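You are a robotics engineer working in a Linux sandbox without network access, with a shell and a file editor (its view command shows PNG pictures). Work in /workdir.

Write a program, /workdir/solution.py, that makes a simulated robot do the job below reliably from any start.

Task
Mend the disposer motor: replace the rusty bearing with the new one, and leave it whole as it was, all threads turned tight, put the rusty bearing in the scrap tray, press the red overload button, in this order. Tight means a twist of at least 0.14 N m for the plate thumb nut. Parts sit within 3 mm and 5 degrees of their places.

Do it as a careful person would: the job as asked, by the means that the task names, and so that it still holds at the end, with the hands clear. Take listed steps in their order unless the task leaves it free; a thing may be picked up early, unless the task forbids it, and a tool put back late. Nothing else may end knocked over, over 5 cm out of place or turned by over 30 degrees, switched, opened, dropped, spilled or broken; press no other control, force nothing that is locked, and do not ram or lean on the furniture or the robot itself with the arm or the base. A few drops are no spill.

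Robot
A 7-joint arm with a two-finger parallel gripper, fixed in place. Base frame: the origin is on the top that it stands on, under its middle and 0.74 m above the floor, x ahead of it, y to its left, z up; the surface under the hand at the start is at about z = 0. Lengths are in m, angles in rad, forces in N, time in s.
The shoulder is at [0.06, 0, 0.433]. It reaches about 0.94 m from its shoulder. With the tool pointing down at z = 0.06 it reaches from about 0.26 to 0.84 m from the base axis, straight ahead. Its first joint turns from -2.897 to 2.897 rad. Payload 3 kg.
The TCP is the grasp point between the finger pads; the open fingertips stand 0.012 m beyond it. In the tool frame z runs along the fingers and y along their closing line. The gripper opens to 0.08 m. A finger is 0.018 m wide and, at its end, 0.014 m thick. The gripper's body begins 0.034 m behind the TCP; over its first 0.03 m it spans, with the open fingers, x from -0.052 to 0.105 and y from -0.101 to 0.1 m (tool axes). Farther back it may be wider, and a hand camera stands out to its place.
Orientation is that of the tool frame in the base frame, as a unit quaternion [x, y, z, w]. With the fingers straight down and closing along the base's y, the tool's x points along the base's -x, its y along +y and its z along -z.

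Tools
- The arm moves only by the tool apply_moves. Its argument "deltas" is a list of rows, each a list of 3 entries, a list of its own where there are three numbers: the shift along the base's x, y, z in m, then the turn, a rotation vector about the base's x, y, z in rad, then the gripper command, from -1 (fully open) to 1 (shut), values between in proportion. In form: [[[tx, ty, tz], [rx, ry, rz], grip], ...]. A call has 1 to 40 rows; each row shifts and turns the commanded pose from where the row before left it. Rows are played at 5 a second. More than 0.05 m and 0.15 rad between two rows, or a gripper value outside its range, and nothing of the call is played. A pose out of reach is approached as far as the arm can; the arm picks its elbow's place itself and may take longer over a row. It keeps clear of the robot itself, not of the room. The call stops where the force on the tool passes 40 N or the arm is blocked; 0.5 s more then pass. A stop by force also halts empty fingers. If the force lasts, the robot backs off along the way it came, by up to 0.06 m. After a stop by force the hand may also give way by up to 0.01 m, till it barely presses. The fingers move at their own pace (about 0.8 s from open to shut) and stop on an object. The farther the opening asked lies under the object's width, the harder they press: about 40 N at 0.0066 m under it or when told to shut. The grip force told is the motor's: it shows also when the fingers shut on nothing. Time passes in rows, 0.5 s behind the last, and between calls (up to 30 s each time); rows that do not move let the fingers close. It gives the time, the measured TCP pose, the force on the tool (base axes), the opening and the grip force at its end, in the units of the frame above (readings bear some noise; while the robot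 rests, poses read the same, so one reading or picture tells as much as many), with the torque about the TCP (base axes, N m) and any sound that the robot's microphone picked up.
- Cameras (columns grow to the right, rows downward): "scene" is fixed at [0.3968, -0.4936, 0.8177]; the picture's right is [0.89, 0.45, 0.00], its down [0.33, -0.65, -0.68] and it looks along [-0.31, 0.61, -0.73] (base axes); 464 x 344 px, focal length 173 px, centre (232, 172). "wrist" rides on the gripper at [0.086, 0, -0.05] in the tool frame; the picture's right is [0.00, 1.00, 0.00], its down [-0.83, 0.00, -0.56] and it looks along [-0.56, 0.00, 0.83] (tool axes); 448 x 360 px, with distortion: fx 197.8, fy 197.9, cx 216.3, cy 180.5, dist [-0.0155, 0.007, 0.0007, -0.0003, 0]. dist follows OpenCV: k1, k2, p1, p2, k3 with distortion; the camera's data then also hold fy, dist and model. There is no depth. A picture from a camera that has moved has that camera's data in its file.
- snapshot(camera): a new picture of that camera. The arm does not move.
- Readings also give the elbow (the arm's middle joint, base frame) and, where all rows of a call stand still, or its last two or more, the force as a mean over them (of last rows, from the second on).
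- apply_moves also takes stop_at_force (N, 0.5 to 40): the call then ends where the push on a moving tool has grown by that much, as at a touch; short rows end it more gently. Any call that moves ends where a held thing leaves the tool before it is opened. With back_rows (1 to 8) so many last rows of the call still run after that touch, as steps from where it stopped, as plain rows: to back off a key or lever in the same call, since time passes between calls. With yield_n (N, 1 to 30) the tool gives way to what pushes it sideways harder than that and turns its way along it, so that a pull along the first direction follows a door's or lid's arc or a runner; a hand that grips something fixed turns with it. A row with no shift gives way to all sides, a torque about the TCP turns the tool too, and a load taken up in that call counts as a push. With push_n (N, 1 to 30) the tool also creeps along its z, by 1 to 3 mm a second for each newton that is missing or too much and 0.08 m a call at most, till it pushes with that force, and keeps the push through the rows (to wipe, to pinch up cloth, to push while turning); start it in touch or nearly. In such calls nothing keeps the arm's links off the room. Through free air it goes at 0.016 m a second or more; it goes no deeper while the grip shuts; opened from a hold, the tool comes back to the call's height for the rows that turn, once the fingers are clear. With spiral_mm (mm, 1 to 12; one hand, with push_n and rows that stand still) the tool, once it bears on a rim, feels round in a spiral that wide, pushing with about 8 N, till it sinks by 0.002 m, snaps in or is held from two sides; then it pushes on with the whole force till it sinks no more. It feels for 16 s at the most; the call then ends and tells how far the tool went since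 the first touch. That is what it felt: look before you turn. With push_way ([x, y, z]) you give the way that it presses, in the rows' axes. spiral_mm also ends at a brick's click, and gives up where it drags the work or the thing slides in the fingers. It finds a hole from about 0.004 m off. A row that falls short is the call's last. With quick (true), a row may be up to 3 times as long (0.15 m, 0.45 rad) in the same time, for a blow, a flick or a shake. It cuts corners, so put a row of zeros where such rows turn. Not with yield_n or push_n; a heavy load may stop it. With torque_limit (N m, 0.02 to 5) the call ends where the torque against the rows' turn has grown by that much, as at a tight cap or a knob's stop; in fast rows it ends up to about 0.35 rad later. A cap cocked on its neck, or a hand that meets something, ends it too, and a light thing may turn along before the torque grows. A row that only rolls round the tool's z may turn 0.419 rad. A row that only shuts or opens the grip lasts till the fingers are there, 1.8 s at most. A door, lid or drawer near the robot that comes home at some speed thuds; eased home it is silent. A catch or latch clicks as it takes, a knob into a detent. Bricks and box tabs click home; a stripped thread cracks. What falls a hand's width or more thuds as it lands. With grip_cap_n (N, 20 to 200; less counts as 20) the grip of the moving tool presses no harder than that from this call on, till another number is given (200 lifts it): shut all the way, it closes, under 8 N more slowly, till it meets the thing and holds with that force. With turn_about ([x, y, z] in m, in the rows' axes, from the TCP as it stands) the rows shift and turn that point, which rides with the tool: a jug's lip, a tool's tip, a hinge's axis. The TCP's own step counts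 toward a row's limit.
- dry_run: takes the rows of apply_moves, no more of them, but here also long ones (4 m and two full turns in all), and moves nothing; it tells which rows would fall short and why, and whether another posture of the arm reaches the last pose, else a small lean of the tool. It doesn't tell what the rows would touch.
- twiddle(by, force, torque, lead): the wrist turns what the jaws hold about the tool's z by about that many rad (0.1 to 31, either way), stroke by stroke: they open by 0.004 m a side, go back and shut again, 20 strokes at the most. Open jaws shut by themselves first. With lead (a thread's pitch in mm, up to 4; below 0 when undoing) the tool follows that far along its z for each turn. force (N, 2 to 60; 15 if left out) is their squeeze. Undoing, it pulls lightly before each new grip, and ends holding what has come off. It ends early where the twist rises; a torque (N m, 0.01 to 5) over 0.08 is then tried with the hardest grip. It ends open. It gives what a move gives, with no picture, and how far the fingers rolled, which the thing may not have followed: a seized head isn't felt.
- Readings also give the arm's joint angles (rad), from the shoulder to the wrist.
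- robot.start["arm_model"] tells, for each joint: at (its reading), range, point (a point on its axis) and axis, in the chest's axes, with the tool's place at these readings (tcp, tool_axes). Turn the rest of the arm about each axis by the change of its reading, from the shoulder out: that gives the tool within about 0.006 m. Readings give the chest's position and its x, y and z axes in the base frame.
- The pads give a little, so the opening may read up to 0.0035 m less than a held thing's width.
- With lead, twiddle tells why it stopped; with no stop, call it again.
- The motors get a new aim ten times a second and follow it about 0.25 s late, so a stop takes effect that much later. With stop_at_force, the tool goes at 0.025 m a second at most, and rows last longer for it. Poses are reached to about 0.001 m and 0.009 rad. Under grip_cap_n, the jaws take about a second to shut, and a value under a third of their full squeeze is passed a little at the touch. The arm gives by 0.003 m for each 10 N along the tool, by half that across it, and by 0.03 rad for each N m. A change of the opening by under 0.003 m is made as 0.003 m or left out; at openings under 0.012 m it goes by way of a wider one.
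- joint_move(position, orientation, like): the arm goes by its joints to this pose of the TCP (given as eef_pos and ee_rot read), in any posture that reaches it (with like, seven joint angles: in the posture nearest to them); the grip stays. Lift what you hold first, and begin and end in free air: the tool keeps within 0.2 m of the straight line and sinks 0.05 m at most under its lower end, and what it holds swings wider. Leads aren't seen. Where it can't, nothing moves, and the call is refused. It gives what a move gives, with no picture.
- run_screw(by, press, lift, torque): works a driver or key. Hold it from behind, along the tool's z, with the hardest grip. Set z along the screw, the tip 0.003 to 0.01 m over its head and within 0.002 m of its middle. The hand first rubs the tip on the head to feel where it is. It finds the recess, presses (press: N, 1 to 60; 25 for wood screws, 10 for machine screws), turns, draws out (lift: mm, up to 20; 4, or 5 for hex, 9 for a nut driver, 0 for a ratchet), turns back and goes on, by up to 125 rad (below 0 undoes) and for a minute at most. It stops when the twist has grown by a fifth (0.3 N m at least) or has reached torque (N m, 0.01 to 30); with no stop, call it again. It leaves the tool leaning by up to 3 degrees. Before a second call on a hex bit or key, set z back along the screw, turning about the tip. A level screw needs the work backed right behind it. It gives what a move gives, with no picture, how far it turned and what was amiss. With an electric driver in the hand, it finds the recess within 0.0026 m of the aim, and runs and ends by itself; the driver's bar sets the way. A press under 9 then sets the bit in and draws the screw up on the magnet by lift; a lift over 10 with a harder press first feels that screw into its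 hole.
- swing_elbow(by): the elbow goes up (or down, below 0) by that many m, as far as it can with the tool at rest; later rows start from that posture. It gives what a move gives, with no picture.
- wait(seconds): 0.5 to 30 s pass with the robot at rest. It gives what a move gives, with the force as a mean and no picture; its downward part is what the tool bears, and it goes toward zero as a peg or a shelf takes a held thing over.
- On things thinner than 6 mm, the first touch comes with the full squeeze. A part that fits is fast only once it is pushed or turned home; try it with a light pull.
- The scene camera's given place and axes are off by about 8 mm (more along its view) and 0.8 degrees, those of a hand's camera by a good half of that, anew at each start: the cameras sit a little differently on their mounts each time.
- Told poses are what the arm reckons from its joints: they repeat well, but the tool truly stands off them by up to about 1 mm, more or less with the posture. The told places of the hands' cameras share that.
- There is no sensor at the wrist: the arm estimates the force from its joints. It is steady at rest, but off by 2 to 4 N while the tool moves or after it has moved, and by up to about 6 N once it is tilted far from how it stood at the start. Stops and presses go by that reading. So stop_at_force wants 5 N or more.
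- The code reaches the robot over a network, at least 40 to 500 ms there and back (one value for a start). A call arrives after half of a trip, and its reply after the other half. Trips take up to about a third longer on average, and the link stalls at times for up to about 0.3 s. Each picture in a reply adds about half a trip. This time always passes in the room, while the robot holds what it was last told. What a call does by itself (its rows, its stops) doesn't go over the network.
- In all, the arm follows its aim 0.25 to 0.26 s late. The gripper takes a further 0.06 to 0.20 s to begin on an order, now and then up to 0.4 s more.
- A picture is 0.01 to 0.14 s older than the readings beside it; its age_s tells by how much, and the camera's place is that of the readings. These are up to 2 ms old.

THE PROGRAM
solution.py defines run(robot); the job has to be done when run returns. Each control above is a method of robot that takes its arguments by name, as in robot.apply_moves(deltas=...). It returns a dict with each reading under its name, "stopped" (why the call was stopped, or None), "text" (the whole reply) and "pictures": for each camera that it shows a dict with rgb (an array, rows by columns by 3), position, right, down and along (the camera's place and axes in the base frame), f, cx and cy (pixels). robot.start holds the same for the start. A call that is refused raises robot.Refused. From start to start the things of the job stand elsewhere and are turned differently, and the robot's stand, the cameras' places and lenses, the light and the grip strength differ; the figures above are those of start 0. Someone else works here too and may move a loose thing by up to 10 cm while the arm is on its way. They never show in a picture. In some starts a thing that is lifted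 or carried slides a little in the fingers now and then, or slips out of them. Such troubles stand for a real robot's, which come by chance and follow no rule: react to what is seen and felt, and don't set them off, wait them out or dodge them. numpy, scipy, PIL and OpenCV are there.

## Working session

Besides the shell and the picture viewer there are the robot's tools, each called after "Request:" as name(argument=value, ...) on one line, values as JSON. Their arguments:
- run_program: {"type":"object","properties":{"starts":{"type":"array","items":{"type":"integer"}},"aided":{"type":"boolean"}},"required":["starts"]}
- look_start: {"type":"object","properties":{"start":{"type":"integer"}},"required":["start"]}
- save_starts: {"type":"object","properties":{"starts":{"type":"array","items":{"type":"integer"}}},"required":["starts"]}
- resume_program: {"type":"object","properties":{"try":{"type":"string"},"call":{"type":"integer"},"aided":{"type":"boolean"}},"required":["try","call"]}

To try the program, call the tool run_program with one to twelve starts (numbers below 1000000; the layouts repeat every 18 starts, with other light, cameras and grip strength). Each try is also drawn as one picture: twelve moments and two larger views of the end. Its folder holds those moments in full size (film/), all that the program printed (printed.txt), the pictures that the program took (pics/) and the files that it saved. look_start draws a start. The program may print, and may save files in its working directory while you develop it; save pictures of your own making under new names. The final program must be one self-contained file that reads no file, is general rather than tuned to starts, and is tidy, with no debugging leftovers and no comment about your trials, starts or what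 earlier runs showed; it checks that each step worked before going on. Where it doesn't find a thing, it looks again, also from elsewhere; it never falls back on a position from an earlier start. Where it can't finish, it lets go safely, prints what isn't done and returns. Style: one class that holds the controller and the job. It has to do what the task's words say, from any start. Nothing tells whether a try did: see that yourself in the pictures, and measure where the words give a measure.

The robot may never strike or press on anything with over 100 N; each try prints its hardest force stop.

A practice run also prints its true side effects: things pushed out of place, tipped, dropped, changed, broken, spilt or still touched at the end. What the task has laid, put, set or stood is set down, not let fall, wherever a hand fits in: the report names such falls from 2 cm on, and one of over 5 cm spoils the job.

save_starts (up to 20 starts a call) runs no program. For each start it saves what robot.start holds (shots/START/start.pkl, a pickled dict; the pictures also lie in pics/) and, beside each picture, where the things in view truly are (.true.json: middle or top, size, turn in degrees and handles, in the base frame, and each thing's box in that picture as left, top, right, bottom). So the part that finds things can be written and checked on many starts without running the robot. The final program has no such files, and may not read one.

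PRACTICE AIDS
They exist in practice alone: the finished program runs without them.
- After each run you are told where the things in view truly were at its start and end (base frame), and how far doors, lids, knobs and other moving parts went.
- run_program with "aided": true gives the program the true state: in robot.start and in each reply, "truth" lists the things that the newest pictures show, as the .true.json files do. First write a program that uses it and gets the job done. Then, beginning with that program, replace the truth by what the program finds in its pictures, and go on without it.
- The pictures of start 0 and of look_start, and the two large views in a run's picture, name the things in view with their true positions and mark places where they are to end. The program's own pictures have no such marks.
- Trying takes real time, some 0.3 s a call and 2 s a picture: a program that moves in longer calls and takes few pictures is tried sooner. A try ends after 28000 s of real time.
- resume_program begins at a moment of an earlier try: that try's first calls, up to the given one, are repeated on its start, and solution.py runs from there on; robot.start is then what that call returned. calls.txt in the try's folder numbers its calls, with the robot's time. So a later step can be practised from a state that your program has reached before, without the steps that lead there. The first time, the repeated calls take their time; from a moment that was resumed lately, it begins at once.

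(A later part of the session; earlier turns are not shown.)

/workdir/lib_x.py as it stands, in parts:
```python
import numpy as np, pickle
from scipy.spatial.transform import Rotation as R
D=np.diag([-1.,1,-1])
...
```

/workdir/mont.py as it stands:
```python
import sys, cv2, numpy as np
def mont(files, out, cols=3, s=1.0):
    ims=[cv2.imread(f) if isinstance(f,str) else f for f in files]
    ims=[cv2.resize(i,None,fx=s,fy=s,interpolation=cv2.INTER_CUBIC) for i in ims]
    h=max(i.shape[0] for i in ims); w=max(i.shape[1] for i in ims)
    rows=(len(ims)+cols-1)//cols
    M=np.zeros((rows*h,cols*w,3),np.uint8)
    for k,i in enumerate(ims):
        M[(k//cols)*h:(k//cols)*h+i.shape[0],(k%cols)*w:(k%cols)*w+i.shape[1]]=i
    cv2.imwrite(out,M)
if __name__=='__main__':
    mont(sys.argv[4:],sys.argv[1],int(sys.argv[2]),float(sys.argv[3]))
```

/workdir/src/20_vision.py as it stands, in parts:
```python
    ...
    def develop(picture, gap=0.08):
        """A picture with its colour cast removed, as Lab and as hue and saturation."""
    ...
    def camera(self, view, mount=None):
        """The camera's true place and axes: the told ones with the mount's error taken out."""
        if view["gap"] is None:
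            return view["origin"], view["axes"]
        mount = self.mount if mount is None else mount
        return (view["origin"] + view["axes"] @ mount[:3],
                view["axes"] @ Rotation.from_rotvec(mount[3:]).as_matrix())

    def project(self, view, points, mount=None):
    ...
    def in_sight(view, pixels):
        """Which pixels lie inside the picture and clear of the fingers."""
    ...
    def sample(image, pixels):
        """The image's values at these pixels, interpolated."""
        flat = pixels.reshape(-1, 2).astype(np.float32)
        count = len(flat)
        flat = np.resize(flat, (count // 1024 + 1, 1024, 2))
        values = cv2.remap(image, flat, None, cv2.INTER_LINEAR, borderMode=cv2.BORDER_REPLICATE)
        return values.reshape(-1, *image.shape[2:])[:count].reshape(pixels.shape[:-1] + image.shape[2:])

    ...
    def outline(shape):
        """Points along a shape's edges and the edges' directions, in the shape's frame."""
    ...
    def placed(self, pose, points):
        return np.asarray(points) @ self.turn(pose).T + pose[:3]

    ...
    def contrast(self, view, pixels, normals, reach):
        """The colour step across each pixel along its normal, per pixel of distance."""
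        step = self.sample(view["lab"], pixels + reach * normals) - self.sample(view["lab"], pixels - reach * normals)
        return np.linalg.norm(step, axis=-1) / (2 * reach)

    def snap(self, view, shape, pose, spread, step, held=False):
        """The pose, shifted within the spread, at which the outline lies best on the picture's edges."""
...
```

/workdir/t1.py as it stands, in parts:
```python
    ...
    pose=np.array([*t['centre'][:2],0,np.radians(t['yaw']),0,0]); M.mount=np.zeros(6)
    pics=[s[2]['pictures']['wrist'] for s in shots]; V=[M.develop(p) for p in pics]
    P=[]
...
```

```bash
cd /workdir; cat > src/00_head.py <<'E'
"""Mends the disposer motor: swaps its bearing, closes it, scraps the old bearing, resets it."""

import cv2
import numpy as np
from scipy.spatial.transform import Rotation

# Hue, its spread (degrees) and least saturation.
COLOURS = {
    "red": (0, 10, 0.45),
    "rust": (18, 12, 0.35),
    "bronze": (36, 10, 0.42),
    "brass": (44, 10, 0.42),
    "blue": (218, 20, 0.3),
}
EDGE_NOISE = 1.0

# Shapes, in metres from the middle of their underside. Circles are (x, y, z, radius), boxes are
# level rectangles (x0, x1, y0, y1, z), solids are upright cylinders (x, y, low, high, radius) that
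# hide what lies behind them, and spots are coloured rings (x, y, z, radius, colour).
BEARING = {
    "circles": [(0, 0, 0.011, 0.0175), (0, 0, 0.011, 0.015), (0, 0, 0.011, 0.0105),
                (0, 0, 0.011, 0.008), (0, 0, 0, 0.0175)],
    "solids": [(0, 0, 0, 0.0107, 0.0172)],
    "width": 0.035, "height": 0.011, "grasp": 0.0138,
}
PARTS = {
    "nut": {
        "circles": [(0, 0, 0.0117, 0.0105), (0, 0, 0.0107, 0.0033), (0, 0, 0.002, 0.0107)],
        "solids": [(0, 0, 0.002, 0.0104, 0.0103)],
        "spots": [(0, 0, 0.0117, 0.008, "brass")],
        "width": 0.0213, "height": 0.012, "grasp": 0.0142,
    },
    "collar": {
        "circles": [(0, 0, 0.012, 0.013), (0, 0, 0.012, 0.008), (0, 0, 0, 0.013)],
        "solids": [(0, 0, 0, 0.0117, 0.0127)],
        "spots": [(0, 0, 0.012, 0.0105, "bronze")],
        "width": 0.026, "height": 0.012, "grasp": 0.014,
    },
    "rusty bearing": dict(BEARING, spots=[(0, 0, 0.011, 0.0162, "rust")],
                          circles=[(0, 0, 0.011, 0.0175), (0, 0, 0.011, 0.008), (0, 0, 0, 0.0175)]),
    "new bearing": dict(BEARING, spots=[(0, 0, 0.011, 0.0128, "blue")]),
    "plate": {
        "circles": [(0, 0, 0.004, 0.081), (0, 0, 0.019, 0.023), (0, 0, 0.019, 0.0111),
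                    (0, 0, 0.004, 0.023), (0.03, -0.052, 0.004, 0.007), (-0.026, 0.052, 0.0094, 0.0082)],
        "boxes": [(-0.026, 0.014, -0.064, -0.04, 0.0043)],
        "solids": [(0, 0, 0.004, 0.0185, 0.0225)],
        "spots": [(0.0065, -0.0465, 0.0043, 0.001, "red")],
        "width": 0.0448, "height": 0.019, "grasp": 0.0175, "keyed": True,
    },
}
BUTTON = np.array([0.03, -0.052, 0.159])
BUTTON_TRAVEL = 0.004
HOUSING = {
    "circles": [],
    "boxes": [(-0.095, 0.095, -0.09, 0.09, 0.017)],
    "solids": [(0, 0, 0.017, 0.149, 0.0805), (0.03, -0.052, 0.15, 0.1585, 0.005)],
    "spots": [(*BUTTON, 0.002, "red")],
    "keyed": True,
}
OPEN_TOP = [(0, 0, 0.15, 0.081), (0, 0, 0.15, 0.077), (0, 0, 0.166, 0.0065), (*BUTTON, 0.005)]
STUD, POST_TOP = 0.069, 0.166
SEATS = {
    "bearing": np.array([0, 0, 0.126]),
    "collar": np.array([0, 0, 0.137]),
    "plate": np.array([0, 0, 0.15]),
    "near stud": np.array([-STUD, 0, 0.154]),
    "far stud": np.array([STUD, 0, 0.154]),
}
MOTOR_RADIUS, MOTOR_HEIGHT, BOARD_TOP = 0.081, 0.17, 0.017
TRAY_FLOOR, SCRAP_RIM = 0.004, 0.022
THREAD_PITCH_MM, THREAD_RUN = 1.0, 0.006
TIGHT_TORQUE = 0.2

# The robot: its shoulder axis, its stand's plate, and boxes round the hand in the tool frame.
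SHOULDER = np.array([0.06, 0.0])
STAND = np.array([[-0.2, -0.13, 0.07], [0.146, 0.213, 0.1]])
HAND = [((-0.022, -0.101, -0.07), (0.022, 0.101, -0.034)),
        ((-0.031, -0.101, -0.105), (0.031, 0.101, -0.07)),
        ((-0.052, -0.03, -0.09), (-0.03, 0.03, -0.045)),
        ((0.078, -0.013, -0.072), (0.105, 0.013, -0.046)),
        ((-0.045, -0.045, -0.26), (0.045, 0.045, -0.105))]
FINGERTIP, FINGER_HALF_WIDTH = 0.012, 0.009
CAMERA_OFFSET, CAMERA_LEAN = 0.086, 0.57
WRIST_TURN = (-1.65, 3.25)
TRANSIT, NEAREST = 0.215, 0.315


class MotorMender:
    """The arm's controller, its eyes and the job."""

    def __init__(self, robot):
        self.robot = robot
        self.state = robot.start
        self.gap = robot.start["finger_gap"]
        self.mount = np.zeros(6)
        self.calibrated = False
        self.motor = None
        self.fitted = {"bearing": "rusty bearing", "collar": "collar", "plate": "plate",
                       "near stud": "nut", "far stud": "nut"}
        self.lying = []
        self.held = None
        self.tray = None
        self.bench = None
        self.hand = np.vstack([
            np.stack(np.meshgrid(*[np.linspace(a, b, int((b - a) / 0.02) + 2) for a, b in zip(*box)]),
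                     -1).reshape(-1, 3) for box in HAND])
        self.follow_arm()

E
cat > src/10_motion.py <<'E'
    # ------------------------------------------------------------------ the arm
    # A stance is [x, y, z, yaw, lean]: at yaw 0 the camera is on the base's side of the fingers,
    # and a lean above 0 raises the camera's side.

    @staticmethod
    def attitude(yaw, lean):
        return Rotation.from_euler("ZY", [yaw, lean + np.pi])

    @staticmethod
    def polar(point):
        x, y = np.asarray(point)[:2] - SHOULDER
        return np.hypot(x, y), np.arctan2(y, x)

    @staticmethod
    def heading(angle):
        return np.array([np.cos(angle), np.sin(angle)])

    @property
    def tcp(self):
        return np.array(self.state["eef_pos"], float)

    @property
    def tool(self):
        return Rotation.from_quat(self.state["ee_rot"])

    def follow_arm(self):
        """Takes the measured pose for the commanded one."""
        axes = self.tool.as_matrix()
        yaw = np.arctan2(-axes[0, 1], axes[1, 1])
        by_joint = self.polar(self.tcp)[1] - self.state["joint angles"][6]
        yaw += 2 * np.pi * np.round((by_joint - yaw) / (2 * np.pi))
        self.aim = np.r_[self.tcp, yaw, np.arctan2(axes[2, 0], -axes[2, 2])]
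        self.aim_turn = self.tool

    def wrist_yaws(self, point, yaws):
        """Those of the yaws, give or take whole turns, that the wrist can take at the point."""
        base = self.polar(point)[1] + WRIST_TURN[0]
        turned = base + (np.asarray(yaws, float) - base) % (2 * np.pi)
        return [yaw for yaw in turned if yaw - base < WRIST_TURN[1] - WRIST_TURN[0]]

    def rows(self, path, step, twist=0.14):
        grip = float(np.clip(1 - self.gap / 0.04, -1, 1))
        rows, stance, turn = [], self.aim, self.aim_turn
        for goal in path:
            change = np.asarray(goal) - stance
            count = int(max(np.linalg.norm(change[:3]) / step, np.linalg.norm(change[3:]) / twist)) + 1
            for k in range(1, count + 1):
                following = self.attitude(*(stance + change * k / count)[3:])
                rows.append([(change[:3] / count).tolist(), (following * turn.inv()).as_rotvec().tolist(), grip])
                turn = following
            stance = np.asarray(goal)
        return rows

    def reachable(self, path):
        rows = self.rows(path, 0.12, 0.6)
        return len(rows) <= 40 and "fall short" not in self.robot.dry_run(deltas=rows)["text"]

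    def play(self, rows, **options):
        """Plays rows; tells whether they all ran. Raises LookupError when the held part is lost."""
        whole = True
        for first in range(0, len(rows), 40):
            self.state = self.robot.apply_moves(deltas=rows[first:first + 40], **options)
            if self.state["stopped"] or "out of reach" in self.state["text"]:
                whole = False
                break
        if not whole:
            self.follow_arm()
        if self.held and ("left the" in self.state["text"] or not self.gripping(self.held)):
            raise LookupError(f"the {self.held} slipped out of the fingers")
        return whole

    def still(self, count):
        return [[[0, 0, 0], [0, 0, 0], float(np.clip(1 - self.gap / 0.04, -1, 1))]] * count

    def glide(self, *path, step=0.04, **options):
        """Moves through the stances; tells whether it got to the last."""
        if self.held:
            step = min(step, 0.025)
        if not self.play(self.rows(path, step, 0.1 if self.held else 0.14) + self.still(1), **options):
            return False
        self.aim = np.array(path[-1], float)
        self.aim_turn = self.attitude(*self.aim[3:])
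        return True

    def go(self, *path, step=0.04):
        if not self.glide(*path, step=step):
            raise RuntimeError(f"the arm was stopped on its way: {self.state['stopped'] or 'out of reach'}")

    def at_height(self, z):
        return np.r_[self.aim[:2], z, self.aim[3:]]

    def settle(self, tolerance=0.0004):
        """Nudges the tool until its measured pose agrees with the commanded one."""
        for _ in range(3):
            shift = self.aim[:3] - self.tcp
            turn = (self.aim_turn * self.tool.inv()).as_rotvec()
            if np.linalg.norm(shift[:2]) < tolerance and abs(shift[2]) < 0.001 and np.linalg.norm(turn) < 0.008:
                return
            self.play([[(0.8 * shift).tolist(), (0.8 * turn).tolist(), self.still(1)[0][2]]] + self.still(1))

    def touch(self, z, force=7):
        """Goes down to the height unless something is in the way; tells whether it touched."""
        stance = self.at_height(z)
        touched = not self.glide(stance, step=0.004, stop_at_force=force)
        if touched:
            self.aim[3:] = stance[3:]
        return touched

    def jaws(self, gap):
        if gap > 0:
            self.held = None
        self.gap = min(gap, 0.08)
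        self.play(self.still(3 if gap else 4))

    def gripping(self, name):
        return -0.0035 < self.state["finger_gap"] - PARTS[name]["width"] < 0.002

    def clearance(self, stance, load=0.0):
        """The room between the hand at a stance and the motor, the stand or the bench."""
        points = self.attitude(*stance[3:]).apply(self.hand) + stance[:3]
        inward = self.heading(self.polar(stance)[1])
        wrist = self.attitude(*stance[3:]).apply([0, 0, -0.207]) + stance[:3] - np.r_[0.088 * inward, 0]
        points = np.vstack([points, wrist, stance[:3] - (0, 0, FINGERTIP)])
        girth = np.zeros(len(points))
        girth[-2] = 0.06
        wide = np.linalg.norm(points[:, :2] - self.motor[:2], axis=1) - MOTOR_RADIUS
        wide[-1] -= max(load, 0.03)
        high = points[:, 2] - MOTOR_HEIGHT
        to_motor = np.hypot(np.maximum(wide, 0), np.maximum(high, 0)) - girth
        to_stand = np.linalg.norm(np.maximum(np.maximum(STAND[0] - points, points - STAND[1]), 0), axis=1) - girth
        return min(to_motor.min(), to_stand.min(), points[:-1, 2].min() - 0.008)

    def clear_path(self, path, room, load=0.0):
        for start, end in zip(path, path[1:]):
            count = int(max(np.linalg.norm((end - start)[:3]) / 0.015, np.abs(end - start)[3:].max() / 0.15)) + 2
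            if any(self.clearance(s, load) < room for s in np.linspace(start, end, count)):
                return False
        return True

    def travel(self, stance):
        """Goes to a stance: straight where that is clear, else over the motor and round the base."""
        stance = np.asarray(stance, float)
        line = np.linspace(self.aim, stance, 12)
        load = MOTOR_RADIUS if self.held == "plate" else 0.0
        radii = [self.polar(s)[0] for s in line]
        if min(radii) >= min(NEAREST, radii[0], radii[-1]) - 0.003 and \
                self.clear_path([self.aim, stance], 0.025, load):
            return self.go(stance)
        (r0, a0), (r1, a1) = self.polar(self.aim), self.polar(stance)
        line[:, 2] = np.linspace(max(self.aim[2], TRANSIT), max(stance[2], TRANSIT), len(line))
        for s, r, a in zip(line, np.linspace(r0, r1, len(line)), np.linspace(a0, a1, len(line))):
            s[:2] = SHOULDER + max(r, min(NEAREST, r0 + 0.02, r1 + 0.02)) * self.heading(a)
        return self.go(*line[[0, 3, 6, 9, 11]], stance)

    def best_yaw(self, point, yaws=None):
        """The yaw for an upright hand at the point with enough room and little turning."""
        if yaws is None:
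            yaws = self.polar(point)[1] + np.arange(-1.5, 3.2, 0.25)
        easy = self.polar(point)[1] + 0.4
        return max(self.wrist_yaws(point, yaws),
                   key=lambda yaw: min(self.clearance(np.r_[point, yaw, 0]), 0.03) - 0.002 * abs(yaw - easy))

    def look(self):
        view = self.develop(self.robot.snapshot(camera="wrist")["pictures"]["wrist"], self.state["finger_gap"])
        view["tool"] = self.tool.as_matrix()
        return view

    def look_down(self, point, height=0.37):
        """A view from straight over a point, or from as near to that as the arm gets."""
        radius, angle = self.polar(point)
        place = SHOULDER + np.clip(radius + 0.045, 0.26, 0.62) * self.heading(angle)
        self.travel([*place, height, angle, CAMERA_LEAN])
        return self.look()

E
cat > src/30_find.py <<'E'
    # ------------------------------------------------------------------ finding things

    def plan_view(self, view, centre, half, z, cell):
        """The pixels of a level square grid round the centre, and the grid's points."""
        ticks = np.arange(-int(half / cell), int(half / cell) + 1) * cell
        x, y = np.meshgrid(centre[0] + ticks, centre[1] + ticks)
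        points = np.stack([x, y, np.full_like(x, z)], -1)
        return self.project(view, points).astype(np.float32), points

    def round_places(self, view, shape, centre, radius, floor, count):
        """The places where the shape's top circles fit the picture's edges best."""
        circles = [c for c in shape["circles"] if c[:2] == (0, 0)]
        z = circles[0][2]
        radii = [c[3] for c in circles if abs(c[2] - z) < 0.0015]
        origin = self.camera(view)[0]
        cell = max(radius / 170, 0.8 * (origin[2] - floor - z) / view["focal"][0], max(radii) / 40)
        pixels, points = self.plan_view(view, centre, radius + max(radii), floor + z, cell)
        lab = cv2.GaussianBlur(self.sample(view["lab"], pixels), (0, 0), 0.8)
        gy, gx = np.gradient(lab, axis=(0, 1))
        norm = self.in_sight(view, pixels) / ((gx * gx + gy * gy).sum(-1) + 1.5 ** 2)
        ticks = np.arange(-int(max(radii) / cell) - 3, int(max(radii) / cell) + 4)
        x, y = np.meshgrid(ticks, ticks)
        ring = sum(np.exp(-0.5 * (np.hypot(x, y) - r / cell) ** 2) for r in radii)
        angle = 2 * np.arctan2(y, x)
        score = sum(cv2.filter2D((field * norm).astype(np.float32), -1, ring * wave / ring.sum(),
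                                 borderType=cv2.BORDER_CONSTANT)
                    for field, wave in (((gx * gx - gy * gy).sum(-1), np.cos(angle)),
                                        (2 * (gx * gy).sum(-1), np.sin(angle))))
        if not shape.get("keyed"):
            spot = shape["spots"][0]
            band = np.exp(-0.5 * (np.hypot(x, y) - spot[3] / cell) ** 2)
            tint = self.sample(self.tint(view, spot[4]), pixels)
            score *= 0.2 + cv2.filter2D(tint, -1, band / band.sum())
        score[np.linalg.norm(points[..., :2] - centre[:2], axis=-1) > radius] = 0
        peaks = np.argwhere((score == cv2.dilate(score, np.ones((9, 9)))) & (score > 0.04))
        peaks = sorted(peaks, key=lambda p: -score[tuple(p)])[:count]
        return [points[tuple(p)][:2] for p in peaks]

    def colour_match(self, view, shape, poses):
        """How well the shape's coloured spots are matched at each pose."""
        x, y, z, radius, colour = shape["spots"][0]
        angle = np.linspace(0, 2 * np.pi, 24, endpoint=False)
        ring = np.column_stack([x + radius * np.cos(angle), y + radius * np.sin(angle), z + 0 * angle])
        pixels = self.project(view, [self.placed(pose, ring) for pose in poses])
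        return self.sample(self.tint(view, colour), pixels).mean(1)

    def best_turn(self, view, shape, pose):
        """The pose turned so that the shape's off-centre marks lie on the picture's."""
        points, tangents = self.outline(dict(shape, circles=[c for c in shape["circles"] if c[:2] != (0, 0)]))
        poses = [np.r_[pose[:3], yaw, 0, 0] for yaw in np.arange(-np.pi, np.pi, 0.035)]
        pixels = self.project(view, [self.placed(p, points) for p in poses])
        along = self.project(view, [self.placed(p, points + 1e-4 * tangents) for p in poses]) - pixels
        normals = along[..., ::-1] * (1, -1) / (np.linalg.norm(along, axis=-1, keepdims=True) + 1e-12)
        edge = (np.tanh(self.contrast(view, pixels, normals, 1.5) / 3) * self.in_sight(view, pixels)).mean(1)
        return poses[int(np.argmax(edge + 0.3 * self.colour_match(view, shape, poses)))]

    def sightings(self, view, shape, centre, radius, floor=0.0, count=4):
        """Poses of the shape near the centre in a view, each with its quality, the best first."""
        keyed = shape.get("keyed", False)
        rough = 0.003 if self.calibrated and view["gap"] is not None else 0.012
        found = []
        for place in self.round_places(view, shape, centre, radius, floor, count):
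            pose = np.r_[place, floor, 0, 0, 0]
            if keyed:
                pose = self.best_turn(view, shape, pose)
                pose = self.snap(view, shape, pose, (rough, rough, rough), rough / 3)
            pose, _, share = self.fit([view], shape, pose, [0.004, 0.004, rough, 0.05 * keyed, 0, 0])
            match = self.colour_match(view, shape, [pose])[0]
            shown = self.in_sight(view, self.project(view, self.placed(pose, self.outline(shape)[0]))).mean()
            if share > 0.35 and match > 0.3 and shown > 0.55:
                found.append((share * min(1.0, match + 0.4), pose))
        return sorted(found, key=lambda item: -item[0])

    def motor_shape(self):
        """The motor with the parts that are on it now."""
        shape = {key: list(value) if isinstance(value, list) else value for key, value in HOUSING.items()}
        shape["boxes"] = list(HOUSING["boxes"])
        if "plate" not in self.fitted:
            shape["circles"] += OPEN_TOP
            return shape
        for seat in ("plate", "near stud", "far stud"):
            if seat in self.fitted:
                part, (x, _, z) = PARTS[self.fitted[seat]], SEATS[seat]
                shape["circles"] += [(c[0] + x, c[1], c[2] + z, c[3]) for c in part["circles"]]
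                shape["boxes"] += [(*b[:4], b[4] + z) for b in part.get("boxes", ())]
                shape["solids"] += [(s[0] + x, s[1], s[2] + z, s[3] + z, s[4]) for s in part["solids"]]
        return shape

    def seat(self, name):
        return self.placed(self.motor, SEATS[name])

    def find_motor(self):
        """Finds the motor in the first pictures, else by looking all round, and goes over it."""
        pictures = self.robot.start["pictures"]

        def views():
            yield self.develop(pictures["wrist"], self.state["finger_gap"])
            yield self.develop(pictures["scene"], None)
            for height, lean in ((0.4, 0.0), (0.36, 0.3)):
                self.go(self.at_height(height))
                for turn in (0.0, 1.5, 3.0, -1.5):
                    if self.glide(np.r_[self.aim[:3], self.polar(self.aim)[1] + turn, lean]):
                        yield self.look()

        shape = self.motor_shape()
        for view in views():
            for _, pose in self.sightings(view, shape, SHOULDER, 0.72, count=6)[:2]:
                if self.polar(pose)[0] < 0.3:
                    continue
                self.motor = pose
                self.go(self.at_height(min(self.aim[2], 0.4)))
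                above = self.look_down(pose[:2] - 0.04 * self.heading(self.polar(pose)[1]))
                seen = self.sightings(above, shape, pose, 0.15)
                if seen and seen[0][0] > 0.5:
                    self.motor = seen[0][1] * (1, 1, 0, 1, 0, 0)
                    return above
        raise RuntimeError("the motor was not found")

    def calibrate(self):
        """Finds how the hand camera truly sits, from views of the motor with the hand turned and shifted."""
        shape = self.motor_shape()
        marks = self.outline(shape)[0][::10]
        for _ in range(3):
            angle = self.polar(self.motor)[1]
            views, pixels = [], []
            for turn, side, z in ((-1.4, 0.045, 0.25), (-0.3, -0.045, 0.23), (0.8, 0.0, 0.215),
                                  (1.9, 0.045, 0.23), (3.0, -0.045, 0.25)):
                place = self.motor[:2] + side * self.heading(angle + np.pi / 2)
                self.travel([*place, z, angle + turn, 0])
                view = self.look()
                seen = self.sightings(view, shape, self.motor, 0.13, count=2)
                if seen:
                    pose = self.fit([view], shape, seen[0][1], [0.005, 0.005, 0.005, 0.03, 0.02, 0.02])[0]
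                    views.append(view)
                    pixels.append(self.project(view, self.placed(pose, marks)))
                    self.motor = pose * (1, 1, 0, 1, 0, 0)
            if len(views) < 4:
                continue

            def misses(values):
                points = self.placed(np.r_[values[:2], 0, values[2], 0, 0], marks)
                return np.concatenate([(self.project(view, points, values[3:]) - seen).ravel()
                                       for view, seen in zip(views, pixels)] + [values[3:] / 0.005])

            guess = least_squares(misses, np.r_[self.motor[[0, 1, 3]], np.zeros(6)], loss="cauchy", x_scale=0.01).x
            self.mount = guess[3:]
            pose, self.mount, share = self.fit(
                views, shape, np.r_[guess[:2], 0, guess[2], 0, 0], [0.005, 0.005, 0, 0.03, 0.002, 0.002],
                mount_slack=np.repeat([0.005, 0.01], 3))
            if share > 0.55:
                self.motor, self.calibrated = pose * (1, 1, 0, 1, 0, 0), True
                return
            self.mount = np.zeros(6)
        raise RuntimeError("the hand camera could not be calibrated on the motor")

    def check_motor(self, view, keep=False):
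        """Measures the motor's place again; tells whether it still stands where it stood."""
        shape = self.motor_shape()
        pose, _, share = self.fit([view], shape, self.motor, [0.002, 0.002, 0.0005, 0.01, 0, 0], (4, 2.5, 1.5, 1.5))
        if share > 0.45:
            if not keep or np.linalg.norm((pose - self.motor)[:2]) > 0.0025:
                self.motor = pose * (1, 1, 0, 1, 0, 0)
            return True
        for height in (None, 0.33, 0.4):
            if height:
                view = self.look_down(self.motor, height)
            seen = self.sightings(view, shape, self.motor, 0.2)
            if seen and seen[0][0] > 0.4:
                self.motor = seen[0][1] * (1, 1, 0, 1, 0, 0)
                return False
        raise RuntimeError("the motor is not where it stood and was not found again")

    def find_tray(self, view, centre, radius):
        """The middle of the red scrap tray in a view, or None."""
        cell = 0.002
        pixels, points = self.plan_view(view, centre, radius + 0.09, SCRAP_RIM - 0.004, cell)
        red = (self.sample(self.tint(view, "red"), pixels) > 0.5) & self.in_sight(view, pixels)
        red = cv2.morphologyEx(red.astype(np.uint8), cv2.MORPH_OPEN, np.ones((3, 3)))
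        for contour in sorted(cv2.findContours(red, cv2.RETR_EXTERNAL, cv2.CHAIN_APPROX_SIMPLE)[0],
                              key=cv2.contourArea, reverse=True)[:2]:
            (col, row), sides, _ = cv2.minAreaRect(contour)
            if cv2.contourArea(contour) * cell ** 2 > 0.006 and 0.085 < min(sides) * cell and max(sides) * cell < 0.16:
                return points[int(round(row)), int(round(col))][:2]
        return None

    def map_bench(self, views):
        """Maps how far each place on the bench is from its edge and from the things on it."""
        cell = 0.004
        plain, spoilt, slopes = 0, 0, []
        for view in views:
            pixels, points = self.plan_view(view, self.motor, 0.56, 0.0, cell)
            seen = self.in_sight(view, pixels) & (np.linalg.norm(points - self.camera(view)[0], axis=-1) < 0.75)
            lab = self.sample(view["lab"], pixels)
            usual = np.median(lab[seen][:, 0])
            odd = (np.hypot(lab[..., 1], lab[..., 2]) > 9) | (lab[..., 0] < 0.45 * usual)
            gy, gx = np.gradient(cv2.GaussianBlur(lab[..., 0], (0, 0), 1.0))
            even = cv2.erode((seen & ~odd).astype(np.uint8), np.ones((9, 9))) > 0
            slopes.append(np.column_stack([points[even][:, :2], gx[even], gy[even]]))
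            origin = self.camera(view)[0]
            for z in np.linspace(0, MOTOR_HEIGHT, 8):
                ray = points[..., :2] + (origin[:2] - points[..., :2]) * z / origin[2]
                seen &= np.linalg.norm(ray - self.motor[:2], axis=-1) > MOTOR_RADIUS + 0.012
            plain = plain | (seen & ~odd)
            spoilt = spoilt | (seen & odd)
        spoilt = cv2.morphologyEx(spoilt.astype(np.uint8), cv2.MORPH_OPEN, np.ones((2, 2)))
        spoilt = cv2.morphologyEx(spoilt, cv2.MORPH_CLOSE, cv2.getStructuringElement(cv2.MORPH_ELLIPSE, (17, 17)))
        free = (plain > 0) & (spoilt == 0)
        on_bench = [np.zeros(2), self.motor[:2]] + [item["pose"][:2] for item in self.lying]
        inside = np.full(free.shape, np.inf)
        for normal, offset in self.bench_edges(np.vstack(slopes), np.array(on_bench)):
            inside = np.minimum(inside, offset - points[..., :2] @ normal)
        room = cv2.distanceTransform(free.astype(np.uint8), cv2.DIST_L2, 5) * cell
        self.bench = {"points": points[::2, ::2, :2].reshape(-1, 2), "room": room[::2, ::2].ravel(),
                      "inside": inside[::2, ::2].ravel()}

    @staticmethod
    def bench_edges(slopes, on_bench):
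        """Long, sharp, straight lines that leave the given places well on one side."""
        best = []
        for angle in np.radians(np.arange(0, 360, 0.5)):
            normal = np.array([np.cos(angle), np.sin(angle)])
            least = (on_bench @ normal).max() + 0.1
            bins = np.round((slopes[:, :2] @ normal - least) / 0.004).astype(int) + 6
            kept = (bins >= 0) & (bins < 130)
            total = np.bincount(bins[kept], np.tanh(slopes[kept, 2:] @ normal / 0.8), 130)
            score = np.abs(total[4:-4] - (total[:-8] + total[8:]) / 2)
            best.append((score.max(), normal, least + (score.argmax() - 2) * 0.004))
        edges = []
        for score, normal, offset in sorted(best, key=lambda line: -line[0]):
            if score > 45 and all(normal @ other < 0.7 for other, _ in edges):
                edges.append((normal, offset))
        return edges

    def free_spot(self, name, avoid=()):
        """A place on the bench for a part: near the motor, in easy reach, clear of everything."""
        points = self.bench["points"]
        half = MOTOR_RADIUS if name == "plate" else 0.03
        reach = np.linalg.norm(points - SHOULDER, axis=1)
        away = np.linalg.norm(points - self.motor[:2], axis=1)
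        room = np.minimum(self.bench["room"], self.bench["inside"] - 0.01) - half
        for item in self.lying:
            other = MOTOR_RADIUS if item["name"] == "plate" else 0.025
            room = np.minimum(room, np.linalg.norm(points - item["pose"][:2], axis=1) - other - half)
        for place in avoid:
            room = np.minimum(room, np.linalg.norm(points - place, axis=1) - 0.04 - half)
        sideways = np.abs((points - self.motor[:2]) @ self.heading(self.polar(self.motor)[1] + np.pi / 2))
        usable = (room > 0.008) & (reach > 0.335) & (reach < 0.7) & (away > 0.205) & (sideways > 0.12)
        if not usable.any():
            raise RuntimeError(f"there is no free place on the bench for the {name}")
        cost = (away + 0.3 * np.abs(reach - 0.48) - 3 * np.minimum(room, 0.025)
                - 0.7 * np.minimum(self.bench["inside"] - half, 0.1))
        return points[usable][np.argmin(cost[usable])]

    def survey(self):
        """Finds the motor, the scrap tray, the new bearing and room to lay parts down."""
        views = [self.find_motor()]
        outward = self.heading(self.polar(self.motor)[1])
        views.append(self.look_down(self.motor[:2] + 0.14 * outward))
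        views.append(self.look_down(self.motor[:2] - 0.24 * outward))
        self.calibrate()
        for view in views[::-1]:
            if self.tray is None:
                self.tray = self.find_tray(view, self.motor, 0.5)
        seen = [s for view in views for s in self.sightings(view, PARTS["new bearing"], self.motor, 0.42, TRAY_FLOOR)]
        pose = max(seen, key=lambda s: s[0])[1] if seen else np.r_[self.motor[:2] - 0.24 * outward, 0, 0, 0, 0]
        self.lying.append({"name": "new bearing", "pose": np.r_[pose[:2], TRAY_FLOOR, 0, 0, 0]})
        self.map_bench(views)
        self.plate_spot = self.free_spot("plate")

E
sed -i 's/^from scipy.spatial.transform import Rotation/from scipy.optimize import least_squares\nfrom scipy.spatial.transform import Rotation/' src/00_head.py
cat > dev.py <<'E'
import numpy as np, cv2, pickle, glob, time
from scipy.spatial.transform import Rotation
from mont import mont
np.set_printoptions(suppress=True,linewidth=200)
def source(): return ''.join(open(f).read() for f in sorted(glob.glob('/workdir/src/*.py')))
NS={}
exec(compile(source(),'sol','exec'),NS)
globals().update({k:v for k,v in NS.items() if k.isupper()})
class Fake:
    def __init__(s,st): s.start=st
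def make(st=None):
    return NS['MotorMender'](Fake(st or pickle.load(open('/workdir/shots/0/start.pkl','rb'))))
def draw(M,view,rgb,shape,pose,S=3,held=False,box=None,mount=None):
    im=cv2.resize(rgb[:,:,::-1],None,fx=S,fy=S,interpolation=cv2.INTER_CUBIC)
    _,px,_=M.edges(view,shape,pose,mount,held=held)
    for p in px: cv2.circle(im,tuple(np.round((p+.5)*S-.5).astype(int)),1,(0,255,0),-1)
    if box is not None:
        c=px.mean(0) if len(px) else np.array([216,180]); a=np.clip((c-box/2).astype(int),0,[448-box,360-box])*S; im=im[a[1]:a[1]+box*S,a[0]:a[0]+box*S]
    return im
E
cat > t2.py <<'E'
from dev import *
import json
T=json.load(open('truth18.json'))
M=make(); print(M.attitude(0.3,0.2).as_matrix().round(3), (Rotation.from_euler('z',.3)*Rotation.from_euler('y',.2)).as_matrix()@np.diag([-1,1,-1]))
for s in range(18):
    st=pickle.load(open(f'shots/{s}/start.pkl','rb')); M=make(st); t=T[str(s)]['jammed disposer motor']; o=[]
    t0=time.time()
    for cam,g in (('wrist',.08),('scene',None)):
        v=M.develop(st['pictures'][cam],g)
        o.append([(round(q,2),((p[:2]-t[:2])*1000).round().tolist(),round(np.degrees(p[3])-t[3])) for q,p in M.sightings(v,M.motor_shape(),SHOULDER,.72,count=6)])
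    print(s,*o,round(time.time()-t0,1))
E
python3 t2.py 2>&1 | sed 's/np.float[0-9]*//g'
```

```text
[[-0.936 -0.296 -0.19 ]
 [-0.29   0.955 -0.059]
 [ 0.199 -0.    -0.98 ]] [[-0.93629336 -0.29552021 -0.18979606]
 [-0.28962948  0.95533649 -0.0587108 ]
 [ 0.19866933  0.         -0.98006658]]
0 [(0.79, [4.0, -0.0], 1)] [] 1.2
1 [(0.71, [-3.0, 2.0], 0)] [] 1.2
2 [(0.82, [9.0, -1.0], 0)] [] 1.2
3 [(0.88, [-7.0, -3.0], 0)] [] 1.2
4 [((0.74), [-2.0, -9.0], 0)] [] 1.2
5 [(0.9, [-5.0, 0.0], -1)] [((0.65), [6.0, 11.0], -1)] 1.1
6 [((0.65), [3.0, 4.0], 0)] [] 1.2
7 [(0.87, [1.0, -1.0], 1)] [] 1.5
8 [(0.85, [-4.0, 3.0], 1)] [] 1.2
9 [(0.83, [-1.0, -3.0], 1)] [] 1.1
10 [(0.78, [4.0, -4.0], 0)] [] 1.1
11 [] [((0.54), [3.0, 1.0], -1)] 1.2
12 [(0.81, [-2.0, -2.0], -1)] [((0.78), [-9.0, -12.0], 0)] 1.2
13 [(0.89, [1.0, -3.0], 0)] [] 1.1
14 [(0.86, [0.0, -4.0], 0)] [] 1.1
15 [(0.8, [-5.0, -6.0], 0)] [] 1.0
16 [] [] 1.0
17 [(0.85, [3.0, 2.0], 0)] [] 1.0
```

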